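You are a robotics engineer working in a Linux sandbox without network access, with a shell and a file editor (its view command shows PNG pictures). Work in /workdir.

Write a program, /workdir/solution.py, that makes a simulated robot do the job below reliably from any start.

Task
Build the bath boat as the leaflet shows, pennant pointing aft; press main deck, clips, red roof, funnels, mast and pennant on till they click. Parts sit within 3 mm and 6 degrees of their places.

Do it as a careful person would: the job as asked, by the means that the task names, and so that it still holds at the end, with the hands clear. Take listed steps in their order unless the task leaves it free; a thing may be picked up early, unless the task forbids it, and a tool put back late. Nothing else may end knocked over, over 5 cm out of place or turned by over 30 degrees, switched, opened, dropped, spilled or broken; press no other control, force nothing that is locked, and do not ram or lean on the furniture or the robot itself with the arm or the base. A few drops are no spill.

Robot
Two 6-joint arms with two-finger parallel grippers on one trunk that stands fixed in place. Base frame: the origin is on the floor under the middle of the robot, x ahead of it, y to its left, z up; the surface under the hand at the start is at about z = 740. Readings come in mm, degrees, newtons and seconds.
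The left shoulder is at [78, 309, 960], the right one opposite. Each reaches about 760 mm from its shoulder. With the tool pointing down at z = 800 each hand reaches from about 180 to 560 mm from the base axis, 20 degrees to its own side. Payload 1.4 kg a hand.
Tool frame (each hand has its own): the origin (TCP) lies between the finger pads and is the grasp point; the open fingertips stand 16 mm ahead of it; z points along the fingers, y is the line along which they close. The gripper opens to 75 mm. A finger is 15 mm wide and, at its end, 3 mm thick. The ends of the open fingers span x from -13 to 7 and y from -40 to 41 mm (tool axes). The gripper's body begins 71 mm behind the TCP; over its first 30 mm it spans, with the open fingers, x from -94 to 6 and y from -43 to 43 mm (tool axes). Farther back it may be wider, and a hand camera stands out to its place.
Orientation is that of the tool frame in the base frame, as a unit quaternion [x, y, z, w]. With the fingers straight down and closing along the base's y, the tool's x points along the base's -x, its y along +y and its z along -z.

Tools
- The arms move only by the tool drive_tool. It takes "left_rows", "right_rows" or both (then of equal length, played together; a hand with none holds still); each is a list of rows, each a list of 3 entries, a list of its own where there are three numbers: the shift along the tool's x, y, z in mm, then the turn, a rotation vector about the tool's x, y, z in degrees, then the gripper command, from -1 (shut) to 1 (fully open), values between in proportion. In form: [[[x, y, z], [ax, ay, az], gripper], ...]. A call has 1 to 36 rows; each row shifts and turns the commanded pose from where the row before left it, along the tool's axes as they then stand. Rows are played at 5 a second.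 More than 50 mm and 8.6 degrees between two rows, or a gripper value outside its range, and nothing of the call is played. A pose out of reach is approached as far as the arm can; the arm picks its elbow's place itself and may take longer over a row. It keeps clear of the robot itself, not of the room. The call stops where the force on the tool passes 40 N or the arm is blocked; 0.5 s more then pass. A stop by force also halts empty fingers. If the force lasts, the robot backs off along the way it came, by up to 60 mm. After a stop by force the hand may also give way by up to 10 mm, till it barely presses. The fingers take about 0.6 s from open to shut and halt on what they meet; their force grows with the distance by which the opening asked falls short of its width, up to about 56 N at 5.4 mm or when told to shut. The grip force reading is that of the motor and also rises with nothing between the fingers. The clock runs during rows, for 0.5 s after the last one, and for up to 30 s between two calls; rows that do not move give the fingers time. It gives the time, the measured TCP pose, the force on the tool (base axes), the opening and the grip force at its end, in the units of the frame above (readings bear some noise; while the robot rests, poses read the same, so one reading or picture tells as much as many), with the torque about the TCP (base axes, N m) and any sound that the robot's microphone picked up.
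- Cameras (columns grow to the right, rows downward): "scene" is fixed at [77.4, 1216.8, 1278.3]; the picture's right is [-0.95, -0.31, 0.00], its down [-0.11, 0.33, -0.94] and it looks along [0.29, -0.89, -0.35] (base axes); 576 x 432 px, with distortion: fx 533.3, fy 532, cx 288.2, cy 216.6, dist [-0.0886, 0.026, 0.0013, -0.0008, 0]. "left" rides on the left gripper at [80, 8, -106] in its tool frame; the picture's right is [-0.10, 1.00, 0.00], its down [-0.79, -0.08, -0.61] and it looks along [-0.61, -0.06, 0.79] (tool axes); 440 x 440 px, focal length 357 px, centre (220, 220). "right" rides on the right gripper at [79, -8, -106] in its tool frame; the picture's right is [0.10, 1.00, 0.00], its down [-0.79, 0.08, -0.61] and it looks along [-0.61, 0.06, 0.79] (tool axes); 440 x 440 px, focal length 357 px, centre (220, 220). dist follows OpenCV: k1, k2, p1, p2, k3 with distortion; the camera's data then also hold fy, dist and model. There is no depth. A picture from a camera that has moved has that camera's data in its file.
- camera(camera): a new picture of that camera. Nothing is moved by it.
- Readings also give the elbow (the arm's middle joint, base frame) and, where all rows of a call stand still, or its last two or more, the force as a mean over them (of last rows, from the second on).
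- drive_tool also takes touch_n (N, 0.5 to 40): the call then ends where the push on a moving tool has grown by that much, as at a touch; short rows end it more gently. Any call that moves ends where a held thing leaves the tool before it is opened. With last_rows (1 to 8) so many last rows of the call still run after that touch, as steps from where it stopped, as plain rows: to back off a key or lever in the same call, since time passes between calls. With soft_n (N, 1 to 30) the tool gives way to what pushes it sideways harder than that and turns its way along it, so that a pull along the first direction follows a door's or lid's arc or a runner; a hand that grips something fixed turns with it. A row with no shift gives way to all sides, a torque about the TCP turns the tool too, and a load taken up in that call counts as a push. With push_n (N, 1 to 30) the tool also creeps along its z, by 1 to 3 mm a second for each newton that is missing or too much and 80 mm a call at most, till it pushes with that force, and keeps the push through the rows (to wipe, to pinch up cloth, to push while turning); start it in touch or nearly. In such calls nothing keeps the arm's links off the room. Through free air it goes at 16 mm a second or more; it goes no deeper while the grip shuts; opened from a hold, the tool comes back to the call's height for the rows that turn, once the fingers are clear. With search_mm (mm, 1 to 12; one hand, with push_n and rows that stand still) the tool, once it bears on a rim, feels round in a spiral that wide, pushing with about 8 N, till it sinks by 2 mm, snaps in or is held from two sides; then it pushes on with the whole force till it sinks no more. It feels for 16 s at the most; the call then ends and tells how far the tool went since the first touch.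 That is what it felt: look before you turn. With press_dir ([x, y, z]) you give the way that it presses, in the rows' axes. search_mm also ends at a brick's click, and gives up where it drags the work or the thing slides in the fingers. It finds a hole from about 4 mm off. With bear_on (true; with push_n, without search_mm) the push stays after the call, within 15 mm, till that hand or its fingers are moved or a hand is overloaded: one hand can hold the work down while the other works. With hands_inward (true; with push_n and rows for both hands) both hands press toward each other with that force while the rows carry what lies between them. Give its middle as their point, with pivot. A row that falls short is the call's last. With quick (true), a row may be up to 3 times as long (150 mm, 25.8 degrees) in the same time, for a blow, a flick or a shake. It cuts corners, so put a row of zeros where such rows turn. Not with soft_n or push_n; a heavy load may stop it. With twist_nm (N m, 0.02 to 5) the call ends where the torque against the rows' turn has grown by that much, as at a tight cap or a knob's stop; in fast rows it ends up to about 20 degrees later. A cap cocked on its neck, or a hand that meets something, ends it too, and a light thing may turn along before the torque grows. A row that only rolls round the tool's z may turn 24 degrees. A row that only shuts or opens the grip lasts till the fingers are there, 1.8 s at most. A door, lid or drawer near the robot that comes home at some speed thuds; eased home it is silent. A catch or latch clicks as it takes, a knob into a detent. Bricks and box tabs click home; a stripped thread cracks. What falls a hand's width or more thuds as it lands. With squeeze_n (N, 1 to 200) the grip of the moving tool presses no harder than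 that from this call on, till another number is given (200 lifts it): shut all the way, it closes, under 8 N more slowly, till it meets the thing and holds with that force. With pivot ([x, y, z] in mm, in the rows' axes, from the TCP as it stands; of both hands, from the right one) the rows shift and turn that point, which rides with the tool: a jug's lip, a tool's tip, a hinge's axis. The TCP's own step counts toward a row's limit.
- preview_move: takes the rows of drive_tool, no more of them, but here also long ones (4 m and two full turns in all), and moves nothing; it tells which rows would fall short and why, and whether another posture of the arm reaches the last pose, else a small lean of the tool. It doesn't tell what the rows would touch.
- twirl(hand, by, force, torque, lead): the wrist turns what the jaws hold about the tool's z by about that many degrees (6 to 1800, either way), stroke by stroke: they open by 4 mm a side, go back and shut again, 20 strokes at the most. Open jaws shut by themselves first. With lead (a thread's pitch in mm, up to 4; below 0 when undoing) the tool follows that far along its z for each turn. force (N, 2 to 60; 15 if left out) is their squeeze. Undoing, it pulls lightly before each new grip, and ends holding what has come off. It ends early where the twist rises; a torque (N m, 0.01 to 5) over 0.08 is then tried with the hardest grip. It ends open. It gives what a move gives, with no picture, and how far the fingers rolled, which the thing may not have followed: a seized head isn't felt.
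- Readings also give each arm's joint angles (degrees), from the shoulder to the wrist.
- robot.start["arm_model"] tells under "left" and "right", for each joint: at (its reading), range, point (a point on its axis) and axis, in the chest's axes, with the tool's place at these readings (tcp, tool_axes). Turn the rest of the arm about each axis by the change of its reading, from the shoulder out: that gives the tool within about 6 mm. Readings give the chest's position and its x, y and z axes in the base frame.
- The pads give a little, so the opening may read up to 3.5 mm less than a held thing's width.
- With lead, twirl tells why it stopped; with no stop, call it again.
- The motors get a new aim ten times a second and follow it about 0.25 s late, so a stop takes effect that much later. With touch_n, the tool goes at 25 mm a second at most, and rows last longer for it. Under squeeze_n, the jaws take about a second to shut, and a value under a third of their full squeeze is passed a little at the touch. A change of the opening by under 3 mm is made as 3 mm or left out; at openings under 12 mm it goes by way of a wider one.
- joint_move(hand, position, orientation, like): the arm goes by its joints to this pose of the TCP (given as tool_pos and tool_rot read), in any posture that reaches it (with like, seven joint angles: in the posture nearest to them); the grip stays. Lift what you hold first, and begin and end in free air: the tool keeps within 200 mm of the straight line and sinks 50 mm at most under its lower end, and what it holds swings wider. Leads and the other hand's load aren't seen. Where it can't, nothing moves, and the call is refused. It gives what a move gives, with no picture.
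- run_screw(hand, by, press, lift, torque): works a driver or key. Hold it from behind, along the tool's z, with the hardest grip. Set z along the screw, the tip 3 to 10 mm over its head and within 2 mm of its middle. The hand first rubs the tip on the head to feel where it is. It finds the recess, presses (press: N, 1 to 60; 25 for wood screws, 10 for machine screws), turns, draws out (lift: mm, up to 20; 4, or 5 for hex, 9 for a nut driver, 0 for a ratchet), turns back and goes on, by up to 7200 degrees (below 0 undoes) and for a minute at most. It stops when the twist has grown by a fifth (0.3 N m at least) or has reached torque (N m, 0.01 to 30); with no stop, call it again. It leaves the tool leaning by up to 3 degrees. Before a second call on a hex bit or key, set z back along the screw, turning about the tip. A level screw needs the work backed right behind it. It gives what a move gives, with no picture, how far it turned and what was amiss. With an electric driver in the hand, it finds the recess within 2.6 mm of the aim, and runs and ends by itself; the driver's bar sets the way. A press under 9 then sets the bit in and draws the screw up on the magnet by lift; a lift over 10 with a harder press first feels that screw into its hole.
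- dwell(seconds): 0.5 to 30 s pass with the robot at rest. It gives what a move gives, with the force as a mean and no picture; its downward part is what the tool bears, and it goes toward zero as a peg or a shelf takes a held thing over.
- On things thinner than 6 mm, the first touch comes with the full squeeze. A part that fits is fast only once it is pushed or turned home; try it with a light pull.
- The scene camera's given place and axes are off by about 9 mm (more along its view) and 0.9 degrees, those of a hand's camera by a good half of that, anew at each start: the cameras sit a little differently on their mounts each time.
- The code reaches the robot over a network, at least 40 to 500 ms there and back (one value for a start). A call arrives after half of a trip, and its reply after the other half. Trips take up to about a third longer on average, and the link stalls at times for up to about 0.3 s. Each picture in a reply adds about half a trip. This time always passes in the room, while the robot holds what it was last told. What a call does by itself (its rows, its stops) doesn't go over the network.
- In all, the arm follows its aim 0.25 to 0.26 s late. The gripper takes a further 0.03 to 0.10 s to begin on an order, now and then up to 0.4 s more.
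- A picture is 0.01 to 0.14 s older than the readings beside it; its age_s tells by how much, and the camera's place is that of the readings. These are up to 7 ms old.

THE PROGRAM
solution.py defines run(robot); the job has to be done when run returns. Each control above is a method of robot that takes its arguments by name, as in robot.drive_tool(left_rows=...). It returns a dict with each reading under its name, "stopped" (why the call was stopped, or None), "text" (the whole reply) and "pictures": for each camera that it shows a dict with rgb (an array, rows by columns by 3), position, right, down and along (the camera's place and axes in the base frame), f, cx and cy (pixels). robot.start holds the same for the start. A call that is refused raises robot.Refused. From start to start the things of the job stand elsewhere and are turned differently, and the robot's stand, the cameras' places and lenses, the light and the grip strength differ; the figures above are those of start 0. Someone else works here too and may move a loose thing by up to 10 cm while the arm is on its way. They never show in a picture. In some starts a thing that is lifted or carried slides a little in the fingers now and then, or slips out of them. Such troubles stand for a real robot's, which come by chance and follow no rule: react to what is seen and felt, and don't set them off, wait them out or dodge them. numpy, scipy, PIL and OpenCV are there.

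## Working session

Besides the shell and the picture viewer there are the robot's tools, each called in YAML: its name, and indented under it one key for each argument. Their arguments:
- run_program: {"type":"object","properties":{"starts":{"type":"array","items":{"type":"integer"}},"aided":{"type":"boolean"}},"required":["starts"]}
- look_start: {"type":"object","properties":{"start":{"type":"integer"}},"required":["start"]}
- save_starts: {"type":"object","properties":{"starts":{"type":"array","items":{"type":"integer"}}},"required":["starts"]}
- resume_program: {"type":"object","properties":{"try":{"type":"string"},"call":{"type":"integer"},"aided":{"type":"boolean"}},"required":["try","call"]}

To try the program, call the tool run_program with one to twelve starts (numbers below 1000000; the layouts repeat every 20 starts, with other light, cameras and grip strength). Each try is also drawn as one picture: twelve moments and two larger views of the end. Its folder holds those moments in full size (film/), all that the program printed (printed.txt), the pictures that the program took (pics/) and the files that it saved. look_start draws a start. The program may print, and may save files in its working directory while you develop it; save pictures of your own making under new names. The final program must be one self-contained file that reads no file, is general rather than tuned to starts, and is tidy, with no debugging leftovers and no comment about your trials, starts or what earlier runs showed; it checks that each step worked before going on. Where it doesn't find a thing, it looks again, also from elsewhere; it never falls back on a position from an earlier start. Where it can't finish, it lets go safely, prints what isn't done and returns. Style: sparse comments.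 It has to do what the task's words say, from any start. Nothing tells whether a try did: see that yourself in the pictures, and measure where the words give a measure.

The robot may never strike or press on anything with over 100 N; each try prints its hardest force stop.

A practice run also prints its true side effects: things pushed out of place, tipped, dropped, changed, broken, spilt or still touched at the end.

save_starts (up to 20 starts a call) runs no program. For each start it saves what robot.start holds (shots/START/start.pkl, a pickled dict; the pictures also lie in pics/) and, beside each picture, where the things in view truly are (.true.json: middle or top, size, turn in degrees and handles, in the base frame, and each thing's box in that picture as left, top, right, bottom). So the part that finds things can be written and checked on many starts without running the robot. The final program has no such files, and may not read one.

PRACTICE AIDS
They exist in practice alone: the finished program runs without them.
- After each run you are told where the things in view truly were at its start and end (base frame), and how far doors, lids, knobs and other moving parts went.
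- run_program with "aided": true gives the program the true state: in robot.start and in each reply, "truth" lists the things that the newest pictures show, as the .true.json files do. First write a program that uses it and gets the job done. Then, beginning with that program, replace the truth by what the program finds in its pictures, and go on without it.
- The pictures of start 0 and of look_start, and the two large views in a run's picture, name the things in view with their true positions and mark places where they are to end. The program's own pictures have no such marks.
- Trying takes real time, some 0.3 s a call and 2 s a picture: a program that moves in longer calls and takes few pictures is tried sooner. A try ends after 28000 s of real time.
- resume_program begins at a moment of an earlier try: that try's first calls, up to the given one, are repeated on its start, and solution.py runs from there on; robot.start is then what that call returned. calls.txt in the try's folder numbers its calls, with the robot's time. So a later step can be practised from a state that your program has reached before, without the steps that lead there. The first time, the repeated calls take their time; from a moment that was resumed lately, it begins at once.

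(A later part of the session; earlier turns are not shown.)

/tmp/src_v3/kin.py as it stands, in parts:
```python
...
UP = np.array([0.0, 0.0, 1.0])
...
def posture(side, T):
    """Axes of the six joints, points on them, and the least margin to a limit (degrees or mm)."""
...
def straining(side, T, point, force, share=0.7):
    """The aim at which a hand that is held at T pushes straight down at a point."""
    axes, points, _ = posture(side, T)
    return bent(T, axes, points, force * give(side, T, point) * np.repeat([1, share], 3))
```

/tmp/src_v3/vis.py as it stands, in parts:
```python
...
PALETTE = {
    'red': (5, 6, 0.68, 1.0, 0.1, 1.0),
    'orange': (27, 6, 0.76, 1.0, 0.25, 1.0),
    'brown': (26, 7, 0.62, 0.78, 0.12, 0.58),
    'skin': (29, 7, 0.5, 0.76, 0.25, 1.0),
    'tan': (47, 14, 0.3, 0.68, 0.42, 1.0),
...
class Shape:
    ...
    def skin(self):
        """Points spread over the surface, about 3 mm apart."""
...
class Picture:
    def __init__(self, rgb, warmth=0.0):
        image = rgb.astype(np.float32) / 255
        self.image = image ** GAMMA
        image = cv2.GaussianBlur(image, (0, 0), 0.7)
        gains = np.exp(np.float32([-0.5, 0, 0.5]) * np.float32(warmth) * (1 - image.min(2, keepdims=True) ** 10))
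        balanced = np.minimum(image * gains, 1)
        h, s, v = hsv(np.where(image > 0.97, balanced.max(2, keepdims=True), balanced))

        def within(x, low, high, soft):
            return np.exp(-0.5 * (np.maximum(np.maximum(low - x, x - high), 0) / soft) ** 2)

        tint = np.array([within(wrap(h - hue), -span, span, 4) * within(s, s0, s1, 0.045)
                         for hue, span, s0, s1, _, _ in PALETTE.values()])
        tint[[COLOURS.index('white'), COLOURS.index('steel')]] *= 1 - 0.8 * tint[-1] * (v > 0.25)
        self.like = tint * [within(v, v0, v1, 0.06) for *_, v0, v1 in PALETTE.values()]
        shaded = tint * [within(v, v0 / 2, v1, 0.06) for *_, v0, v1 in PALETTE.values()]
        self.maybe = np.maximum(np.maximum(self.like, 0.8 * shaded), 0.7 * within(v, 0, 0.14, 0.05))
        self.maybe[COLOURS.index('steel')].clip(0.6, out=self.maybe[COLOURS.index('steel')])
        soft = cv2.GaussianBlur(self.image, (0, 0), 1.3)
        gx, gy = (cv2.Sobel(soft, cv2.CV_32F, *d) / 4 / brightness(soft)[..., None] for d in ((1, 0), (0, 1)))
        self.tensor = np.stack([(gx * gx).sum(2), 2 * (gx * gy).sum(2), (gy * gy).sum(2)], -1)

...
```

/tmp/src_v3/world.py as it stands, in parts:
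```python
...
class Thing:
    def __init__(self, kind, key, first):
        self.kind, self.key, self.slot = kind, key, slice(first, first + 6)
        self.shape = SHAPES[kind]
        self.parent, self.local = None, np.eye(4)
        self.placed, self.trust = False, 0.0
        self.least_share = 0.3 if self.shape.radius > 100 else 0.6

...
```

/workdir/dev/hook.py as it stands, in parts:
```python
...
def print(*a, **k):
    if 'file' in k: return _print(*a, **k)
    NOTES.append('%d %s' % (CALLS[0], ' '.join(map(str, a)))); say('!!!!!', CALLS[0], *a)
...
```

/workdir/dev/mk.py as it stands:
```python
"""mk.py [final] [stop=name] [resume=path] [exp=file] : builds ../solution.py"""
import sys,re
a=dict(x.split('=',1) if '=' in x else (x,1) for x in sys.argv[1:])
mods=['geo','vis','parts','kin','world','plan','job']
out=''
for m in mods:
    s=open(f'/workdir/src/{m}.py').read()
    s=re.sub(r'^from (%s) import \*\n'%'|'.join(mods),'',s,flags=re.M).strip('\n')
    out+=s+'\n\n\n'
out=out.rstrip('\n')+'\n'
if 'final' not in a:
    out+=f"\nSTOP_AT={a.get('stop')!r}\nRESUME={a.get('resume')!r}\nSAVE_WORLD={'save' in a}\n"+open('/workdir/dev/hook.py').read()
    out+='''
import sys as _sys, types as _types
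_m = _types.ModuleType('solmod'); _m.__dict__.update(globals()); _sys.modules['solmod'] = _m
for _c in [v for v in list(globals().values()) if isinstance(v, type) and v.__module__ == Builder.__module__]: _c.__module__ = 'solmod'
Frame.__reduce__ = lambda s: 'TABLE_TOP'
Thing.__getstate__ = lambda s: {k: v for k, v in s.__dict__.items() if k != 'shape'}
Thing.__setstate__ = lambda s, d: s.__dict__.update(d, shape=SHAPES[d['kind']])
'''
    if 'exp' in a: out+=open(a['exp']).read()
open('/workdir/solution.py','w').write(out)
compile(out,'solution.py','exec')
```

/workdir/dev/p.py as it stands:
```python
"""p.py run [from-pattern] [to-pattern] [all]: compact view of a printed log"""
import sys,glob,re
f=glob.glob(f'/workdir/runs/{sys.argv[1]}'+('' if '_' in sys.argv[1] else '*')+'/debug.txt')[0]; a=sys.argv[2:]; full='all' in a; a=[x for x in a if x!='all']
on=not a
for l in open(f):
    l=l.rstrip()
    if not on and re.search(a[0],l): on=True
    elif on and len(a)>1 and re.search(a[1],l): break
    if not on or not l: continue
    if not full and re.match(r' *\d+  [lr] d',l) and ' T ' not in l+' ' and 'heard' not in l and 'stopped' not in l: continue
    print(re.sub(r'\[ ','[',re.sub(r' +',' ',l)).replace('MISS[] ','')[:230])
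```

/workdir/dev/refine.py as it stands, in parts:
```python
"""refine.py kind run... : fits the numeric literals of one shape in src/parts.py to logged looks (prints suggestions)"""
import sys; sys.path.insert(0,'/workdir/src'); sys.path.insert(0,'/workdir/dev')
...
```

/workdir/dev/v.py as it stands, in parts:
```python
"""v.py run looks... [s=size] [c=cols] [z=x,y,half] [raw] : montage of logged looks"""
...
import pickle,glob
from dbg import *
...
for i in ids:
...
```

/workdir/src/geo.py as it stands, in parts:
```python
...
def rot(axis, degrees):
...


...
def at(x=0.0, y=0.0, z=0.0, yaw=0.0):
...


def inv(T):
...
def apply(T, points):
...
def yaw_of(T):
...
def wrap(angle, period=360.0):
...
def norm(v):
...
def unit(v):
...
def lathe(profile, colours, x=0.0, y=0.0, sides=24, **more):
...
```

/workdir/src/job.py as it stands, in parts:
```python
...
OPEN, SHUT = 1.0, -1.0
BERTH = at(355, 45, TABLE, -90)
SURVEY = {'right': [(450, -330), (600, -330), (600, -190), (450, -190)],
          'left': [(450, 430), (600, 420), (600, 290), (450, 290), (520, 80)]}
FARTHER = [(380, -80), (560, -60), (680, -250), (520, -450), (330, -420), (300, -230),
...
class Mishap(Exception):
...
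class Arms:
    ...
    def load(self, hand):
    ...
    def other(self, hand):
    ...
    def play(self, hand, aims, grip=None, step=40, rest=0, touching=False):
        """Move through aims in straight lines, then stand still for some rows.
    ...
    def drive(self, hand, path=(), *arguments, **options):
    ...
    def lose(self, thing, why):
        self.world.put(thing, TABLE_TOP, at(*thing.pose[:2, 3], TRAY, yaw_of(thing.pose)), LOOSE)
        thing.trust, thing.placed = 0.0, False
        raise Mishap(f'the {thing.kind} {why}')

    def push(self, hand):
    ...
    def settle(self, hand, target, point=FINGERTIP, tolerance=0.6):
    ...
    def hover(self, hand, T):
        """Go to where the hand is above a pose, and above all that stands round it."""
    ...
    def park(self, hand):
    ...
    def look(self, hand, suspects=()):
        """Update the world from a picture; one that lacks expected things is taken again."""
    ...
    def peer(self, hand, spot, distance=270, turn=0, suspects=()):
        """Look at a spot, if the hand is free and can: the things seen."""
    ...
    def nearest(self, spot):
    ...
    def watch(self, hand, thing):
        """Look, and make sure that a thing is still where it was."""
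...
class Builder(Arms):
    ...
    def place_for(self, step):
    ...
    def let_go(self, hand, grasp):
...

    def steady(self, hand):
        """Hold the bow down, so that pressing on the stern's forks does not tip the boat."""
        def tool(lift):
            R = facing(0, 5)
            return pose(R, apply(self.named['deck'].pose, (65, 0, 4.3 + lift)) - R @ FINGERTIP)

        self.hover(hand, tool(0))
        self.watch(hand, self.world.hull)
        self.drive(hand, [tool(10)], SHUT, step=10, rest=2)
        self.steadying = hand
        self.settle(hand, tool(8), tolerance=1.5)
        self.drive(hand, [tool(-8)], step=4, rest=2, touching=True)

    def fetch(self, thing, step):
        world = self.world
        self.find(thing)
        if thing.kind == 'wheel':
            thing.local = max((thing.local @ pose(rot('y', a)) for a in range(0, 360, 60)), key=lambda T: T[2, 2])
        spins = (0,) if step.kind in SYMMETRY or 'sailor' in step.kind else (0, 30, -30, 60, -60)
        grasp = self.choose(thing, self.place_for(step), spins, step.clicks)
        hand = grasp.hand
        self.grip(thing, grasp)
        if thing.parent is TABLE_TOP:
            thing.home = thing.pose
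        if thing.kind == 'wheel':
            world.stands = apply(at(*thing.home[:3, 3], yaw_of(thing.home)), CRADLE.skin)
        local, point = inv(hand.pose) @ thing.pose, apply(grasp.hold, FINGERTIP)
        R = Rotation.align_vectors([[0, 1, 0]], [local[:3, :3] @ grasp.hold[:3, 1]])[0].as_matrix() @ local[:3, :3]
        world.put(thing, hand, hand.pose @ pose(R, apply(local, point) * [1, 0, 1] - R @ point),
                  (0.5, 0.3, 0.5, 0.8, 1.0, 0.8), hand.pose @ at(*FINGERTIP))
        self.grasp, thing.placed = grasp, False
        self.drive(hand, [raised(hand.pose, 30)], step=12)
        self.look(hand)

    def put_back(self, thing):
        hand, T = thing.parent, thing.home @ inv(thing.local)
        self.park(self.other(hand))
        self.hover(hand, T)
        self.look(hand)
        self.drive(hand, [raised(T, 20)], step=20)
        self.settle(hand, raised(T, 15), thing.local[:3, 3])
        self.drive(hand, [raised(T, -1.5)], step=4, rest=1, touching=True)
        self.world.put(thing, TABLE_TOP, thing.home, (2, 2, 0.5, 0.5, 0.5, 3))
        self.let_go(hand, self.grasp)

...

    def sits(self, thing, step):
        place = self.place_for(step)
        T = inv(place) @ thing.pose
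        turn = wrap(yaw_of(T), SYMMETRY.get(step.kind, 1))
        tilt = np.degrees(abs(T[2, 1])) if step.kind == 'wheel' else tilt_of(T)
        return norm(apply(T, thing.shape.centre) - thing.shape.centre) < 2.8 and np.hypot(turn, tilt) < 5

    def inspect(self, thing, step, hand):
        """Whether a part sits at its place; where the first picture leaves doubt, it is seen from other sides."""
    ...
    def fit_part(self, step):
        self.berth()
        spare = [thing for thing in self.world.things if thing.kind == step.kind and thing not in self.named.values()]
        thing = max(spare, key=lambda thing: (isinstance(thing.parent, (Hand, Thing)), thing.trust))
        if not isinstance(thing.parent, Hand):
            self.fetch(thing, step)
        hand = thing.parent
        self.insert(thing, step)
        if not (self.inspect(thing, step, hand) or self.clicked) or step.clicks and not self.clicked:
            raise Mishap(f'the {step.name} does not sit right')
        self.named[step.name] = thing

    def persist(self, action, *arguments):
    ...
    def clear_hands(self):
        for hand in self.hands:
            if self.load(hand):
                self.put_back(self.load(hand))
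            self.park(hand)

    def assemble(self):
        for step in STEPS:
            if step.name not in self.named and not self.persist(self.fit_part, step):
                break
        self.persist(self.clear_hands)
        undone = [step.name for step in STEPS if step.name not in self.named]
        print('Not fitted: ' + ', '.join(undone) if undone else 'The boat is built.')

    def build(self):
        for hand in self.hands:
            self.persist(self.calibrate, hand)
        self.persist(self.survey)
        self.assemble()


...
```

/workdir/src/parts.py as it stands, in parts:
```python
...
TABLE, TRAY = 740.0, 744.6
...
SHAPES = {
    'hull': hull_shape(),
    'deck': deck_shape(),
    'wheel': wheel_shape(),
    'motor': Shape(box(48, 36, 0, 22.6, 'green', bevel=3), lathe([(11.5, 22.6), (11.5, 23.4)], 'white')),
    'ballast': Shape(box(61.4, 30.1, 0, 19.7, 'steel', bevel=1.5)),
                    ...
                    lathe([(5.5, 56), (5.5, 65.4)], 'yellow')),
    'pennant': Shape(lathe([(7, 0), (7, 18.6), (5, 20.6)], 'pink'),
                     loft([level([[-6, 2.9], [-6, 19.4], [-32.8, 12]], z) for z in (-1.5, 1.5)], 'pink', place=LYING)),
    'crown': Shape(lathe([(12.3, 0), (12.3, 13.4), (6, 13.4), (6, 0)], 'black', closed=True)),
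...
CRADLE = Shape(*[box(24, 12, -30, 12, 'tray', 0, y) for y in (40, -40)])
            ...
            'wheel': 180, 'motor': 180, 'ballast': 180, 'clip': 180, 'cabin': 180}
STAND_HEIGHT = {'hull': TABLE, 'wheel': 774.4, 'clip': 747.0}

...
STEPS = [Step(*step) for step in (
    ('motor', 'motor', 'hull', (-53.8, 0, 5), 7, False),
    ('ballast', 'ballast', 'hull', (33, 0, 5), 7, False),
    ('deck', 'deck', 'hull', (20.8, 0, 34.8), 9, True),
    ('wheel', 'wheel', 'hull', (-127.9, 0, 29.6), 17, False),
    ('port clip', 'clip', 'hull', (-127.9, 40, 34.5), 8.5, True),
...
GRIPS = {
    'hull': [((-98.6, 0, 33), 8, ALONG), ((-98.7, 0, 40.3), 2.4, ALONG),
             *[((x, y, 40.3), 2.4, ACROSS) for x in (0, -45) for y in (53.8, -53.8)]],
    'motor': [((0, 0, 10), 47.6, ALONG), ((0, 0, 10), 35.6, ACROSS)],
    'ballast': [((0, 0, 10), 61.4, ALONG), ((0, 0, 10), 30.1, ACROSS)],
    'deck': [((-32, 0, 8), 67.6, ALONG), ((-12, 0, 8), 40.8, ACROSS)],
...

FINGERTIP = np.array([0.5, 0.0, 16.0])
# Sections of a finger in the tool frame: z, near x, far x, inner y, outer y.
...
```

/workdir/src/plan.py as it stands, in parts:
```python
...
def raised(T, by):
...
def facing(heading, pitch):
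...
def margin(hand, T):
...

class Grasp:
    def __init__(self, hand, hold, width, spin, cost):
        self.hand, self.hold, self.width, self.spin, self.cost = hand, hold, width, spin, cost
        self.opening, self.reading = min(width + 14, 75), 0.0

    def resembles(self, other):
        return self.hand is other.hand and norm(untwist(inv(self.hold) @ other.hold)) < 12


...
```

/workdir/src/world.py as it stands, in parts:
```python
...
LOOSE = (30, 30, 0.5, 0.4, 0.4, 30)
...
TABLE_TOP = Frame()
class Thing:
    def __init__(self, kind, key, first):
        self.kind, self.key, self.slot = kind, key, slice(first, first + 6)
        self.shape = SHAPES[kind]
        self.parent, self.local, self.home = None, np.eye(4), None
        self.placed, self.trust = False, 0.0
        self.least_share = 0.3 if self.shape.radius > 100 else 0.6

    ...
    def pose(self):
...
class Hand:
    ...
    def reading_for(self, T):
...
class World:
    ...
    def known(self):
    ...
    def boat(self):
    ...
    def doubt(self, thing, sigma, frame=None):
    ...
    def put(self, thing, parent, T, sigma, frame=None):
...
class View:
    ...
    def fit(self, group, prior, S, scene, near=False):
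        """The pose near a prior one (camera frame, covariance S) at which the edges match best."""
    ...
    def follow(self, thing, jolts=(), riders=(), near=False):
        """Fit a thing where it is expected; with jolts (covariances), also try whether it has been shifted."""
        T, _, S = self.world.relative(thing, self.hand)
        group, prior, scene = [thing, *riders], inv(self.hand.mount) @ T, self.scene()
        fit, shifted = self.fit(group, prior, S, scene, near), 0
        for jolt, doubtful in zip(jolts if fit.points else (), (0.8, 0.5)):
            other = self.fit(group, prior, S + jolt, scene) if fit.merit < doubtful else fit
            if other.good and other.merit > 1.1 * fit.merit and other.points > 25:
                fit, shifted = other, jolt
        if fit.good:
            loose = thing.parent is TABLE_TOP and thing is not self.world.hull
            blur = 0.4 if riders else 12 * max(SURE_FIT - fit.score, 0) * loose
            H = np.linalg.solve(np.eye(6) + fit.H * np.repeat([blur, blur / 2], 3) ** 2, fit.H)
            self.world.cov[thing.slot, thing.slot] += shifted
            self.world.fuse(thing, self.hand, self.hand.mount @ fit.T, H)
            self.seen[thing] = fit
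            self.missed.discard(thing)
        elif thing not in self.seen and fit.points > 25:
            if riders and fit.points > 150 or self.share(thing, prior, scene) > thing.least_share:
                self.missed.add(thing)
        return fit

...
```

View /tmp/m.png

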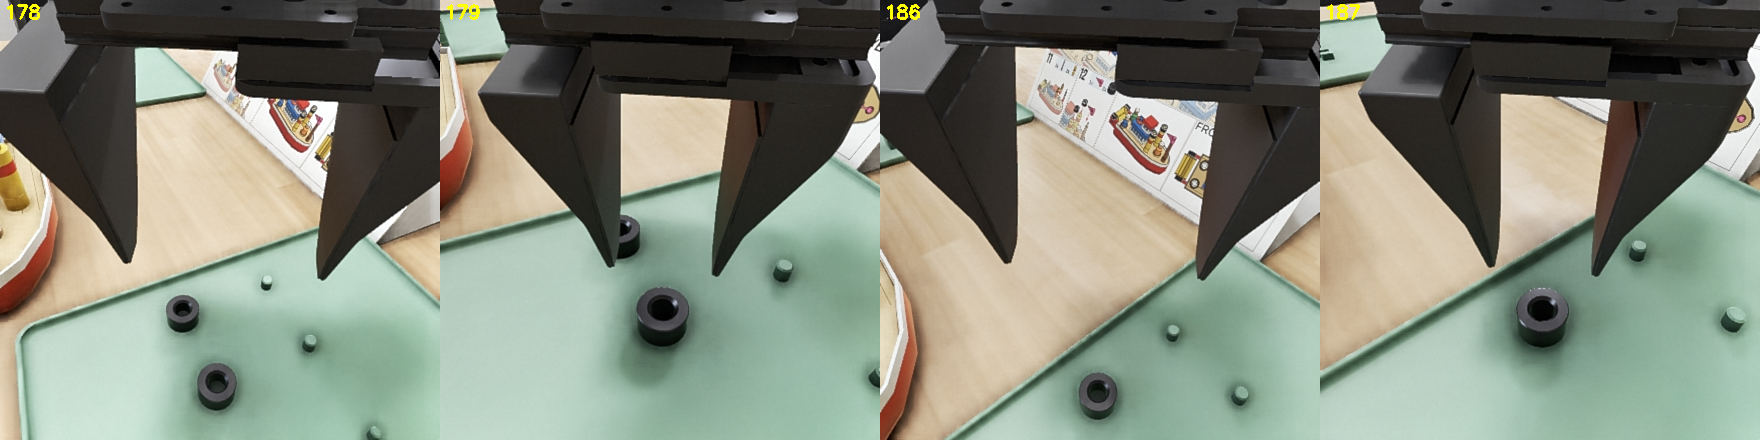

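```bash
cd /workdir; cp -r src /workdir/dev/src_ctx4; python3 - <<'E'
import re
def sub(f,a,b):
    s=open(f).read(); assert s.count(a)==1,(f,a,s.count(a)); open(f,'w').write(s.replace(a,b))
sub('src/parts.py',"lathe([(7, 0), (7, 18.6), (5, 20.6)], 'pink')","lathe([(7, 0), (7, 18.1), (5.1, 20.3)], 'pink')")
sub('src/parts.py',"[[-6, 2.9], [-6, 19.4], [-32.8, 12]]","[[-6, 2.5], [-6, 19.2], [-33, 11.3]]")
sub('src/parts.py',"FINGERTIP = np.array([0.5, 0.0, 16.0])","FINGERTIP, FINGER_END = np.array([0.5, 0.0, 16.0]), np.array([3.2, 0.0, 16.0])")
# sheen
sub('src/vis.py',"""        tint = np.array([within(wrap(h - hue), -span, span, 4) * within(s, s0, s1, 0.045)
                         for hue, span, s0, s1, _, _ in PALETTE.values()])
""","""        tint = np.array([within(wrap(h - hue), -span, span, 4) * within(s, s0, s1, 0.045)
                         for hue, span, s0, s1, _, _ in PALETTE.values()])
        glare = within(v, 0.55, 1, 0.06) * np.array([within(wrap(h - hue), -span - 6, span, 4) * (s < s1) * (s0 > 0.45)
                                                     for hue, span, s0, s1, _, _ in PALETTE.values()])
""")
sub('src/vis.py',"self.maybe = np.maximum(np.maximum(self.like, 0.8 * shaded), 0.7 * within(v, 0, 0.14, 0.05))",
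 "self.maybe = np.maximum(np.max([self.like, 0.8 * shaded, 0.45 * glare], 0), 0.7 * within(v, 0, 0.14, 0.05))")
E
export OMP_NUM_THREADS=1 OPENBLAS_NUM_THREADS=1; cat dev/t8.py | head -50; python3 dev/td.py 021 022 023
```

```text
"""t8.py runs... : replays the survey looks through the tracker and compares the result with the known layout"""
import sys; sys.path.insert(0,'/workdir/src'); sys.path.insert(0,'/workdir/dev')
import collections,time,os
from dbg import *
opt=dict(a.split('=') for a in sys.argv[1:] if '=' in a); runs=sorted(os.path.basename(d) for a in sys.argv[1:] if '=' not in a for d in glob.glob(f'/workdir/runs/{a}*' if '_' not in a else f'/workdir/runs/{a}'))
NOM=[('motor',423,365),('ballast',423,450),('deck',627,363),('wheel',450,272),('clip',530,385),('clip',530,325),('cabin',500,450),('sun deck',645,-170),('life ring',570,-340),('wheelhouse',645,-265),('roof',645,-340),('orange sailor',423,-245),('green sailor',423,-160),('blue sailor',423,-330),('mast',570,-275),('funnel',570,-150),('funnel',570,-210),('pennant',495,-310),('crown',495,-150),('crown',495,-210)]
def layout(run):
    T={}
    for call,L in pickle.load(open(f'/workdir/runs/{run}/truth.pkl','rb')):
        for t in (L['things'] if isinstance(L,dict) else L):
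            if call<34: T.setdefault(t['name'],t)
    h=T['boat hull']; out=[('hull',at(*h['centre'][:2],TABLE,h['yaw']))]
    F={s:at(*T[n]['centre'][:2],0,T[n]['yaw']+90)@at(-x,-y) for s,n,x,y in ((1,'clockwork motor',423,365),(-1,'life ring',570,-340))}
    return out+[(k,F[np.sign(y)]@at(x,y,STAND_HEIGHT.get(k,TRAY),-90)) for k,x,y in NOM]
def replay(run,n=9):
    W=World(); W.ev=0
    for i,l in [(i,l) for i,l in enumerate(load_log(run)) if 'C' in l][:n]:
        B=world_before(l); h=W.hands[l['side']]; b=B.hands[l['side']]; h.mount=b.mount
        W.note(h,b.read); h.opening=b.opening
        v=View(W,h,cv2.imdecode(l['rgb'],1)); v.follow_all(); W.ev+=sum(t.trust>0.6 for t in v.missed); v.rate(); v.search()
        if 'v' in opt: print(i,' '.join('%s:%d'%(t.key[:5],f.score*100) for t,f in v.seen.items()),'MISS',[t.key for t in v.missed])
    return W
def one(run):
    truth=layout(run); res=[]; t0=time.process_time(); W=replay(run); used=set()
    for k,T in truth:
        hit=[t for t in W.known() if t.trust and t.kind==k and norm((t.pose-T)[:2,3])<30 and abs(wrap(yaw_of(t.pose)-yaw_of(T),SYMMETRY.get(k,1)))<10]; used|=set(hit)
        res.append((run,k,'ok' if hit else 'miss',hit[0].trust if hit else 0,norm((hit[0].pose-T)[:2,3]) if hit and k!='pennant' else np.nan))
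    res+=[(run,t.kind,'false',t.trust,t.pose[:2,3].round(),round(yaw_of(t.pose))) for t in W.known() if t.trust and t not in used]
    return res,(time.process_time()-t0,W.ev)
if __name__=='__main__':
    from multiprocessing import Pool
    out=Pool(2).map(one,runs,1); R=[r for o,_ in out for r in o]; by=collections.defaultdict(list); nm=lambda r:r[1:3]+'_'+r.split('start')[1]
    for r in R: by[r[1]].append(r)
    for k,rs in sorted(by.items()):
        ok=[r[3] for r in rs if r[2]=='ok']; ms=[nm(r[0]) for r in rs if r[2]=='miss']
        if ms or 'all' in opt or any(r[2]=='false' for r in rs): print('%-14s ok %3d (min %.2f p50 %.2f) miss %2d %s'%(k,len(ok),*np.percentile(ok or [0],[0,50]),len(ms),' '.join(ms[:12])), *['FALSE %s %.2f %s %s'%(nm(r[0]),*r[3:]) for r in rs if r[2]=='false'][:5])
    print('miss',sum(r[2]=='miss' for r in R),'false',sum(r[2]=='false' for r in R),'ok',sum(r[2]=='ok' for r in R),'cpu/run %.0f, misses of trusted %.2f'%tuple(np.mean([t for _,t in out],0)),'err p50/90/max',np.nanpercentile([r[4] for r in R if r[2]=='ok'],[50,90,100]).round(1),'trust %.3f'%np.mean([r[3] for r in R if r[2]=='ok']))
motor          n 7 along,perp,score [-0.   0.1 81. ] sd [ 0.5  0.4  4. ] [ 0.  -0.3 -0.1 -0.3 -0.   1.1  0.5]
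ballast        n 7 along,perp,score [-0.1 -0.2 85.8] sd [ 0.4  0.3  1.3] [-0.7  0.4 -0.3  0.2  0.2 -0.1 -0.8]
deck           n 7 along,perp,score [-0.3  0.2 73.9] sd [ 0.4  0.3  4.2] [-0.9 -0.3 -0.4  0.3 -0.4  0.1 -0.2]
wheel          n 7 along,perp,score [  0.    0.1  82. ] sd [ 0.3  0.4  2.9] [-0.3 -0.1 -0.7  0.   0.1  0.1  0.2]
clip           n43 along,perp,score [-0.1 -0.1 89.6] sd [ 0.5  0.4  6.6] [-0.8 -0.2 -0.6 -0.1 -0.4  0.1 -0.   0.2  0.1 -0.6 -0.4 -0.2]
cabin          n 5 along,perp,score [-0.7 -0.6 94.4] sd [ 0.9  0.6  0.7] [-2.2 -0.1 -0.8 -0.7  0.6]
sun deck       n 5 along,perp,score [-0.1  0.1 74.5] sd [ 0.3  0.4  3.7] [-0.3 -0.1  0.5  0.3 -0.3]
life ring      n 7 along,perp,score [  0.4   0.   76.2] sd [ 0.3  0.4  7.3] [ 0.7  0.8  0.2  0.1  0.6 -0.   0.4]
wheelhouse     n 5 along,perp,score [ 0.5 -0.2 91.5] sd [ 0.5  0.5  4.5] [ 0.5  0.9  0.3  0.9 -0.3]
roof           n 5 along,perp,score [  0.4   0.3  90. ] sd [ 0.2  0.3  3.5] [-0.   0.3  0.4  0.4  0.7]
orange sailor  n 5 along,perp,score [-0.2 -0.  77.3] sd [ 0.1  0.3  2.7] [-0.  -0.3 -0.3 -0.2 -0.1]
green sailor   n 5 along,perp,score [ 2.4 -1.3 71.4] sd [ 0.5  0.5  3.3] [ 2.4  2.5  2.2  1.3  2.7]
blue sailor    n 5 along,perp,score [ 1.7 -0.9 73.5] sd [ 0.3  0.4  3.3] [ 2.1  1.9  1.7  1.3  1.5]
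mast           n 5 along,perp,score [-1.1 -0.  78.2] sd [ 0.2  0.4  6.7] [-1.  -0.8 -1.1 -1.2 -1.5]
funnel         n10 along,perp,score [-0.5 -0.2 75.6] sd [ 0.8  0.6  6.9] [-0.4 -0.7  0.5 -0.8  0.8 -1.2  0.2 -1.2  0.8 -0.8]
pennant        n 7 along,perp,score [ 0.8 -0.9 76.3] sd [ 0.4  0.6  3.7] [ 0.8  1.5  1.3  0.4  0.7  1.1  0.8]
crown          n 4 along,perp,score [-0.6 -0.1 67.1] sd [  0.3   0.2  11.1] [-0.2 -1.  -0.9 -0.3]
```

```bash
cd /workdir; export OMP_NUM_THREADS=1 OPENBLAS_NUM_THREADS=1; python3 dev/p.py 023_start2 "===== green" "PLACED" all | cut -c1-170 | head -24; python3 dev/t8.py 015 016 022
```

```text
===== green sailor call 407 t 509.2
 grasp green sailor 13 right yaw 60 pitch 20 spin 0 at [0. 0. 9.] gap 1.3 cost 5.7 thing [419.6 -162.2 744.6] -90.0 tilt 0 1.3s
 408 r d[45.9 -127.2 -21.2] e[-1.8 -1. 1.7] F[3 1 1] o75.1
 409 LOOK#120 r hull:71 deck:79 funne:86 sun:50 green:76 orang:70 crown:78 crown:58 0.7s
 410 r d[2.4 -0.5 -44.6] e[0.5 0.6 1.3] F[0 1 1] o36.0
 411 LOOK#121 r hull:68 deck:78 sun:56 green:77 funne:89 crown:78 orang:60 wheel:72 crown:63 1.6s
 412 r d[0.3 0.1 -22.9] e[0.2 0.5 -1.3] F[0 0 0] o36.0
 413 r d[-0.4 -0.8 -23. ] e[-0.3 -0.7 0.3] F[0 1 2] o36.0
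 414 LOOK#122 r hull:64 deck:60 green:69 orang:71 crown:62 funne:94 crown:82 1.3s
 415 r d[1.7 1.5 -1.4] e[1. 0.7 -0.8] F[1 1 1] o36.0
 416 r d[-0.5 0.7 -0.1] e F[1 1 0] o20.9
 417 r d[0.3 -0.3 28. ] e[0.4 -0.3 -1.9] F[0 0 -1] o20.9
 418 LOOK#123 r green:69 hull:68 deck:70 orang:61 funne:93 crown:72 crown:63 slip[-2.4 0. 1.4 0.1 -1.3 -0. ] 1.7s
 419 r d[-30. 286.9 90.8] e[-1.9 0.6 -0.3] F[-6 -7 -2] o20.9
 420 LOOK#124 r green:69 hull:87 deck:67 sun:65 wheel:72 life:79 clip:80 clip:74 0.7s
 421 r d[4.3 -0.3 -51.2] e[0.6 -1.4 0.6] F[4 5 0] o20.9 rel [0.4 0.3 27.9 0. -0.3 -0.1]
 422 LOOK#125 r green:64 hull:77 deck:56 sun:43 roof:67 wheel:78 life:69 clip:83 rel [2.1 -0.5 24.9 -0. -0.5 -0.2] 2.9s
 423 r d[2.2 3.2 -14.7] e[1.8 0.4 -0.7] F[5 7 -1] o20.9 rel [-1.2 1.9 10.3 -0.1 -0.2 -0.1]
 424 LOOK#126 r green:67 hull:90 deck:45 sun:47 roof:59 wheel:84 life:64 clip:75 rel [0.2 1.1 7.9 -0.1 -0.3 -0.1] 2.7s
 425 r d[-1. 0.9 -0.6] e[-0.1 0.6 -0.3] F[3 3 0] o20.9 rel [-0.7 0.2 7.2 0. -0.3 -0. ]
 426 r d[-0.1 -0. 0. ] e[0.1 0.5 0.1] F[2 4 -1] o20.9 rel [-0.7 0.1 7.2 0. -0.3 -0. ]
 427 r d[-0. -1. -0.3] e[0.1 -0.6 -0.4] F[0 0 0] o20.9 rel [0.3 0. 6.9 0. -0.3 -0.1]
 428 r d[0.7 2.1 -4.2] e[0.7 1.8 3.4] F[-1 -1 1] o20.9 T rel [-2. 0.9 2.9 0.3 0.3 -0.1]
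 429 r d[-1.1 -1.2 9.6] e[-0.3 0.4 0. ] F[2 1 -1] o20.9 rel [-0.8 -0.5 12.4 0.1 0.2 -0.1]
clip           ok  40 (min 0.61 p50 0.79) miss  2 16_5 16_5 FALSE 16_5 0.66 [484. 323.] -87
deck           ok  20 (min 0.71 p50 0.88) miss  1 16_5
motor          ok  20 (min 0.76 p50 0.83) miss  1 16_5
wheel          ok  20 (min 0.63 p50 0.70) miss  1 16_5 FALSE 16_5 0.51 [410. 275.] -90
miss 5 false 2 ok 436 cpu/run 14, misses of trusted 0.24 err p50/90/max [4.1 7.  9.7] trust 0.820
```

```bash
cd /workdir; export OMP_NUM_THREADS=1 OPENBLAS_NUM_THREADS=1; python3 dev/v.py 023_start2 121 122 123 126 s=480 c=4 z=230,240,100
```

```text
(no output)
```

View /tmp/m.png

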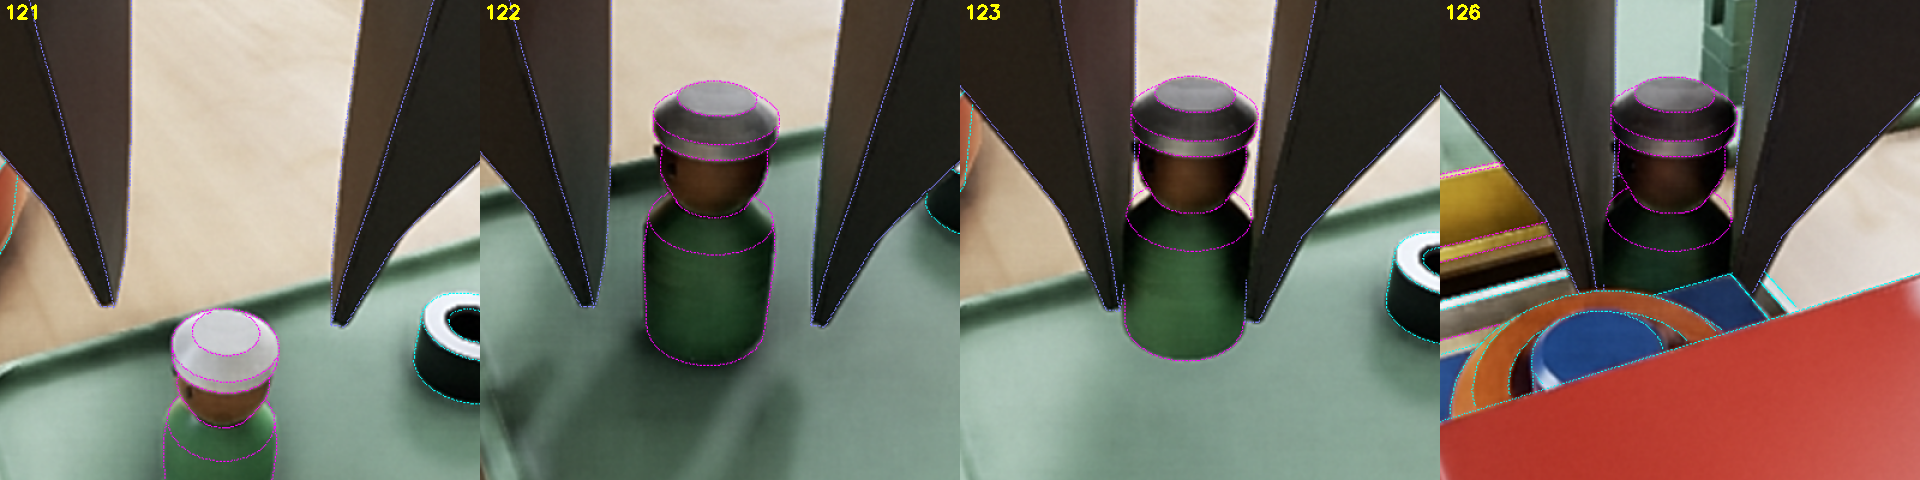

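```bash
cd /workdir; cat > /tmp/ed.py <<'E'
def sub(f,a,b):
    s=open(f).read(); assert s.count(a)==1,(f,a,s.count(a)); open(f,'w').write(s.replace(a,b))
def between(f,a,b,new):
    s=open(f).read(); assert s.count(a)==1 and s.count(b)==1,(s.count(a),s.count(b)); open(f,'w').write(s[:s.index(a)]+new+s[s.index(b):])
E
cp /tmp/ed.py dev/ed.py; python3 - <<'E'
import sys; sys.path.insert(0,'/workdir/dev')
from ed import *
J='src/job.py'
between(J,"    def steady(self, hand):","    def fetch(self, thing, step):",'''    def bear_on(self, hand, thing, point, R, depth):
        """Bring the shut fingertips down on a point of the boat: the pose at which they touch."""
        def tool(lift):
            return raised(pose(R, apply(thing.pose, point) - R @ FINGER_END), lift)

        self.hover(hand, tool(0))
        self.watch(hand, self.world.hull)
        self.drive(hand, [tool(10)], SHUT, step=15, rest=2)
        self.watch(hand, self.world.hull)
        self.settle(hand, tool(5), tolerance=0.9)
        self.drive(hand, [tool(-depth)], step=4, rest=2, touching=True)
        return tool(0)

    def steady(self, hand):
        """Hold the bow down, so that pressing on the stern's forks does not tip the boat."""
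        if hand is not self.steadying:
            self.bear_on(hand, self.named['deck'], (65, 0, 4.3), facing(0, 5), 8)
            self.steadying = hand

    def make_room(self, hand, step):
        (self.steady if step.kind == 'clip' else self.park)(self.other(hand))

''')
sub(J,"""        if thing.parent is TABLE_TOP:
            thing.home = thing.pose
        if thing.kind == 'wheel':
            world.stands = apply(at(*thing.home[:3, 3], yaw_of(thing.home)), CRADLE.skin)
""","""        if thing.kind == 'wheel' and not thing.handled:
            world.stands = apply(at(*thing.pose[:3, 3], yaw_of(thing.pose)), CRADLE.skin)
""")
sub(J,"self.grasp, thing.placed = grasp, False","self.grasp, thing.placed, thing.handled = grasp, False, True")
between(J,"    def put_back(self, thing):","    def sits(self, thing, step):",'''    def set_down(self, thing):
        hand, spot = thing.parent, free_spot(self.world, thing)
        self.park(self.other(hand))
        self.hover(hand, spot @ inv(thing.local))
        self.look(hand)
        T = spot @ inv(thing.local)
        self.drive(hand, [raised(T, 10)], step=15)
        self.drive(hand, [raised(T, -2.5)], step=3, rest=1, touching=True)
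        self.world.put(thing, TABLE_TOP, spot, (3, 3, 0.5, 0.5, 0.5, 3))
        self.let_go(hand, self.grasp)

    def insert(self, thing, step):
        """Feel for the seat with light touches, press the part home if it clicks, and let go of it."""
        world, hand, spin = self.world, thing.parent, at(yaw=self.grasp.spin)

        def tool(lift):
            return raised(self.place_for(step) @ spin, lift) @ inv(thing.local)

        def height():
            return thing.pose[2, 3] - self.place_for(step)[2, 3]

        def check():
            if thing not in self.watch(hand, world.hull).seen or margin(hand, tool(0)) < 2:
                self.set_down(thing)
                raise Mishap(f'the {step.name} is not held as it should be')

        self.make_room(hand, step)
        self.hover(hand, tool(step.depth))
        check()
        if height() > step.depth + 40:
            self.drive(hand, [tool(step.depth + 20)], step=20)
            check()
        # The wheel has end play, so a clip goes down outboard of it.
        aside = pose(p=world.hull.pose[:3, 1] * 2.5 * np.sign(step.place[1]) * (step.kind == 'clip'))
        probe, lags = max(step.depth - 6, -3), []
        self.drive(hand, [aside @ tool(step.depth + 4.5)], step=10)
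        self.clicked = False
        for _ in range(14):
            check()
            shift = aside @ pose(p=next_try(thing.pose[:3, 3] - (hand.pose @ hand.mount)[:3, 3], lags))
            self.settle(hand, shift @ tool(step.depth + 2.2), thing.local[:3, 3], 0.5)
            seated, idle = raised(hand.pose, -height()), self.push(hand)
            self.drive(hand, [raised(seated, probe)], step=3, rest=2, touching=True)
            lags.append(step.depth - height() - SPRING * (self.push(hand) - idle))
            if self.clicked or lags[-1] > 3:
                if step.kind == 'clip' and not self.clicked:
                    self.settle(hand, tool(3.5), thing.local[:3, 3], 0.7)
                    seated = raised(hand.pose, -height())
                self.drive(hand, [raised(seated, -3)], step=4, rest=2, touching=True)
                self.look(hand)
                if self.clicked or height() < min(step.depth - 2, 4.5 if step.clicks else 2.5):
                    break
            self.drive(hand, [shift @ tool(step.depth + 7)], step=5)
        else:
            self.set_down(thing)
            raise Mishap(f'the {step.name} does not go in')
        if step.clicks:
            self.press(hand, seated, self.place_for(step)[:3, 3])
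        self.drive(hand, [raised(seated, min(height() + SPRING * self.push(hand), 0) - 0.5)], step=5, rest=1, touching=True)
        world.put(thing, self.named[step.base], self.place_for(step) @ spin, (0.7, 0.7, 1, 0.7, 0.7, 1))
        thing.placed = True
        world.doubt(world.hull, (1.5, 1.5, 0, 0, 0, 1))
        self.let_go(hand, self.grasp)
        self.hover(hand, seated)

    def press(self, hand, seated, point):
        """Push harder and harder till it clicks or slides, aiming so that the soft wrist pushes straight down."""
        def level():
            return hand.pose[2, 3] + SPRING * self.push(hand)

        read, first = hand.reading_for(seated), level()
        point = apply(read @ inv(seated), point)
        for force in range(10, 54, 4):
            if self.clicked or self.push(hand) > 35 or level() < first - 4:
                break
            aims = [straining(hand.side, read, point, force, share) for share in (0.7, 0.35, 0)]
            aim = next((T for T in aims if posture(hand.side, T)[2] > 1), aims[-1])
            if not self.play(hand, [aim], step=4, rest=2, touching=True):
                break

    def tamp(self, thing, step, hand):
        """Press on the top of a part that slid in the fingers before it clicked."""
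        point = *GRIPS[thing.kind][0][0][:2], thing.shape.V[:, 2].max()
        self.make_room(hand, step)
        T = self.bear_on(hand, thing, point, (thing.pose @ self.grasp.hold)[:3, :3], 3)
        self.press(hand, T, apply(T, FINGER_END))
        self.drive(hand, [raised(T, 3), raised(T, 40)], step=8)
        self.world.doubt(thing, (0.5, 0.5, 1, 0.7, 0.7, 1))
        self.world.doubt(self.world.hull, (1.5, 1.5, 0, 0, 0, 1))
        self.hover(hand, T)

''')
sub(J,"""        if not (self.inspect(thing, step, hand) or self.clicked) or step.clicks and not self.clicked:
            raise Mishap(f'the {step.name} does not sit right')
""","""        sits = self.inspect(thing, step, hand)
        if sits and step.clicks and not self.clicked:
            self.tamp(thing, step, hand)
            self.inspect(thing, step, hand)
        if not (self.clicked if step.clicks else sits):
            raise Mishap(f'the {step.name} does not sit right')
""")
sub(J,"                self.put_back(self.load(hand))","                self.set_down(self.load(hand))")
between(J,"    def assemble(self):","    def build(self):",'''    def review(self):
        """Look the boat over; a loose part that has left its place counts as not fitted."""
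        loose = [step for step in STEPS if step.kind in LOOSE_ON_TOP and step.name in self.named]
        seen = {}
        for hand in self.hands:
            seen.update(self.peer(hand, self.world.hull.centre + 30 * UP, 240))
        for step in loose:
            thing = self.named.pop(step.name)
            if thing in seen and self.sits(thing, step) or self.inspect(thing, step, self.nearest(thing.centre)):
                self.named[step.name] = thing

    def assemble(self):
        for _ in range(3):
            if not all(step.name in self.named or self.persist(self.fit_part, step) for step in STEPS):
                break
            self.persist(self.review)
            if len(self.named) > len(STEPS):
                break
        self.persist(self.clear_hands)
        undone = [step.name for step in STEPS if step.name not in self.named]
        print('Not fitted: ' + ', '.join(undone) if undone else 'The boat is built.')

''')
sub(J,"BERTH = at(355, 45, TABLE, -90)\n","BERTH = at(355, 45, TABLE, -90)\nSPRING = 0.11  # mm per newton by which an arm yields unseen by its readings\n")
sub(J,"        self.world.put(thing, TABLE_TOP, at(*thing.pose[:2, 3], TRAY, yaw_of(thing.pose)), LOOSE)","        self.world.put(thing, TABLE_TOP, at(*thing.pose[:2, 3], TRAY, yaw_of(thing.pose)), LOOSE)")
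sub('src/parts.py',"STAND_HEIGHT = {","LOOSE_ON_TOP = ('life ring', 'orange sailor', 'green sailor', 'blue sailor', 'crown')\nSTAND_HEIGHT = {")
W='src/world.py'
sub(W,"""        self.parent, self.local, self.home = None, np.eye(4), None
        self.placed, self.trust = False, 0.0""","""        self.parent, self.local = None, np.eye(4)
        self.placed, self.handled, self.trust = False, False, 0.0""")
sub(W,"        if fit.good:\n            loose","        if fit.good or thing.parent is self.hand and fit.score > 0.25 and fit.strain < 12:\n            loose")
sub('src/plan.py',"class Grasp:",'''def next_try(sight, lags):
    """Where to feel for a seat next.

    A picture is least sure along the line of sight. A part that stopped lower than its seat's rim is
    taken to be that much nearer on this line; the tries spiral round the place that follows from it."""
    if not lags:
        return np.zeros(3)
    along, k = unit(sight * [1, 1, 0]), len(lags) - 1
    middle = np.clip(np.median(lags) * norm(sight[:2]) / abs(sight[2]), -2.5, 2.5) * (0.6 if k else 1)
    u, v, _ = np.sqrt(k) * rot('z', 137.5 * k + 42.5)[0]
    return (middle + 0.85 * u) * along + 0.5 * v * np.cross(UP, along)


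def free_spot(world, thing):
    """A place on the bare table between the trays where a held part can stand."""
    hand, others = thing.parent, [t for t in world.known() if t is not thing]
    points = np.vstack([world.stands] + [apply(t.pose, t.shape.skin[::7]) for t in others])[:, :2]

    def merit(T):
        room = norm(points - apply(T, thing.shape.V[::9])[:, None, :2]).min()
        return min(room, 60) + 3 * min(margin(hand, T @ inv(thing.local)), 20)

    spots = product((300, 460, 490, 520), (-50, 0, 50, 100, 150), (-90, -70, -110, 90, 0, 180))
    return max((at(x, y, TABLE - thing.shape.V[:, 2].min(), yaw) for x, y, yaw in spots), key=merit)


class Grasp:''')
E
python3 - <<'E'
import sys; sys.path.insert(0,'/workdir/src')
from plan import *
for n in range(0,14): print(next_try(np.array([1,0,-1.]),[0.0]*n).round(1)[:2],end=' ')
print(SHAPES['wheel'].V[:,2].min())
E
```

```text
[0. 0.] [0. 0.] [-0.8 -0. ] [0.9 0.5] [-0.1 -0.9] [-1.   0.8] [ 1.9 -0.2] [-1.8 -0.7] [0.6 1.3] [ 1.1 -1.3] [-2.4  0.5] [2.5 0.6] [-1.2 -1.5] [-0.9  1.7] -21.970939812743126
```

```bash
cd /workdir; export OMP_NUM_THREADS=1; python3 dev/mk.py
```

```text
(no output)
```

run_program:
  starts: [4,7]
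  aided: true

```text
start 4: the program ran to its end; ended at 1022 s after 713 calls; force stops 1, the hardest at 41 N; side effects: none; picture: runs/024_start4/film.png
truly, at the start (base frame, mm): boat hull middle [525.0, 50.0, 762.0], turned -91.0 degrees; ballast weight middle [423.0, 450.0, 755.0], turned -90.0 degrees; clockwork motor middle [423.0, 365.0, 757.0], turned -90.0 degrees; paddle wheel middle [450.0, 272.0, 775.0], turned -90.0 degrees; saloon cabin middle [500.0, 450.0, 760.0], turned -90.0 degrees; sun deck middle [645.0, -170.0, 757.0], turned -90.0 degrees; wheelhouse middle [645.0, -265.0, 758.0], turned -90.0 degrees; life ring middle [570.0, -340.0, 749.0], turned -90.0 degrees; funnel crown middle [495.0, -150.0, 752.0], turned -90.0 degrees; funnel crown middle [495.0, -210.0, 752.0], turned -90.0 degrees; blue sailor middle [423.0, -330.0, 767.0], turned -90.0 degrees; green sailor middle [423.0, -160.0, 767.0], turned -90.0 degrees; orange sailor middle [423.0, -245.0, 767.0], turned -90.0 degrees; boat deck middle [627.0, 363.0, 755.0], turned -90.0 degrees; axle clip middle [530.0, 385.0, 756.0], turned -90.0 degrees; axle clip middle [530.0, 325.0, 756.0], turned -90.0 degrees
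truly, at the end (base frame, mm): boat hull middle [353.0, 47.0, 762.0], turned -89.0 degrees; paddle wheel middle [352.0, 174.0, 770.0], turned -89.0 degrees; saloon cabin middle [354.0, 57.0, 794.0], turned -89.0 degrees; sun deck middle [354.0, 57.0, 816.0], turned -89.0 degrees; wheelhouse middle [355.0, 37.0, 829.0], turned -89.0 degrees; life ring middle [354.0, 80.0, 820.0], turned -90.0 degrees; funnel crown middle [382.0, -8.0, 842.0], turned -89.0 degrees; funnel crown middle [326.0, -9.0, 842.0], turned -89.0 degrees; blue sailor middle [324.0, 123.0, 801.0], turned -86.0 degrees; green sailor middle [380.0, 123.0, 801.0], turned -88.0 degrees; orange sailor middle [355.0, -39.0, 801.0], turned -89.0 degrees; boat deck middle [354.0, 26.0, 785.0], turned -89.0 degrees; axle clip middle [392.0, 175.0, 784.0], turned -88.0 degrees; axle clip middle [312.0, 174.0, 784.0], turned -90.0 degrees; wheelhouse roof middle [355.0, 37.0, 843.0], turned -89.0 degrees; funnel middle [382.0, -7.0, 812.0], turned -89.0 degrees
60 slip motor [-0.5  0.   0.5  0.   4.   0. ]
233 stop stopped in row 2 (left hand): the force on the tool passed its limit a
426 slip green sailor [-2.5  0.1  1.5  0.3 -1.3 -0.1]
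584 Trouble: the starboard funnel does not sit right
680 moved ['crown 19[ 42.9 -75.3  -0.4]']
680 Trouble: the crown is not where it was
713 The boat is built.
named 21 calls 713 looks 201 real 1108 cpu 148

start 7: the program ran to its end; ended at 1373 s after 728 calls; force stops 0; side effects: none; picture: runs/024_start7/film.png
truly, at the start (base frame, mm): boat hull middle [527.0, 59.0, 762.0], turned -89.0 degrees; ballast weight middle [429.0, 446.0, 755.0], turned -91.0 degrees; clockwork motor middle [427.0, 361.0, 757.0], turned -91.0 degrees; paddle wheel middle [453.0, 268.0, 775.0], turned -91.0 degrees; saloon cabin middle [506.0, 444.0, 760.0], turned -91.0 degrees; sun deck middle [641.0, -178.0, 757.0], turned -91.0 degrees; wheelhouse middle [639.0, -273.0, 758.0], turned -91.0 degrees; life ring middle [563.0, -347.0, 749.0], turned -91.0 degrees; funnel crown middle [491.0, -156.0, 752.0], turned -91.0 degrees; funnel crown middle [490.0, -216.0, 752.0], turned -91.0 degrees; blue sailor middle [416.0, -335.0, 767.0], turned -91.0 degrees; green sailor middle [419.0, -164.0, 767.0], turned -91.0 degrees; orange sailor middle [418.0, -250.0, 767.0], turned -91.0 degrees; boat deck middle [632.0, 356.0, 755.0], turned -91.0 degrees; axle clip middle [535.0, 379.0, 756.0], turned -91.0 degrees; axle clip middle [534.0, 319.0, 756.0], turned -91.0 degrees
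truly, at the end (base frame, mm): boat hull middle [363.0, 46.0, 762.0], turned -89.0 degrees; paddle wheel middle [361.0, 173.0, 770.0], turned -89.0 degrees; saloon cabin middle [363.0, 58.0, 794.0], turned -89.0 degrees; sun deck middle [364.0, 58.0, 816.0], turned -89.0 degrees; wheelhouse middle [365.0, 39.0, 829.0], turned -89.0 degrees; funnel crown middle [491.0, -156.0, 752.0], turned -91.0 degrees; funnel crown middle [490.0, -216.0, 752.0], turned -91.0 degrees; blue sailor middle [334.0, 122.0, 801.0], turned -91.0 degrees; green sailor middle [390.0, 123.0, 801.0], turned -91.0 degrees; orange sailor middle [364.0, -40.0, 801.0], turned -91.0 degrees; boat deck middle [363.0, 25.0, 785.0], turned -89.0 degrees; axle clip middle [320.0, 173.0, 784.0], turned -89.0 degrees; wheelhouse roof middle [365.0, 39.0, 843.0], turned -89.0 degrees; funnel middle [566.0, -157.0, 778.0], turned -91.0 degrees; funnel middle [565.0, -217.0, 778.0], turned -91.0 degrees; mast middle [601.0, -253.0, 752.0], turned -54.0 degrees
334 Trouble: the fingers missed the life ring
338 moved ['life ring 9[-17.8  -2.7  -0.2]']
338 Trouble: the life ring is not where it was
574 Trouble: the mast is not to be seen
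622 Trouble: the mast is not where it was
675 Trouble: the mast is not to be seen
695 Trouble: the mast is not where it was
715 Trouble: the mast is not where it was
724 Trouble: the fingers missed the mast
727 Trouble: the mast is not where it was
728 Not fitted: mast, port funnel, starboard funnel, pennant, port crown, starboard crown
named 15 calls 728 looks 237 real 1233 cpu 190
```

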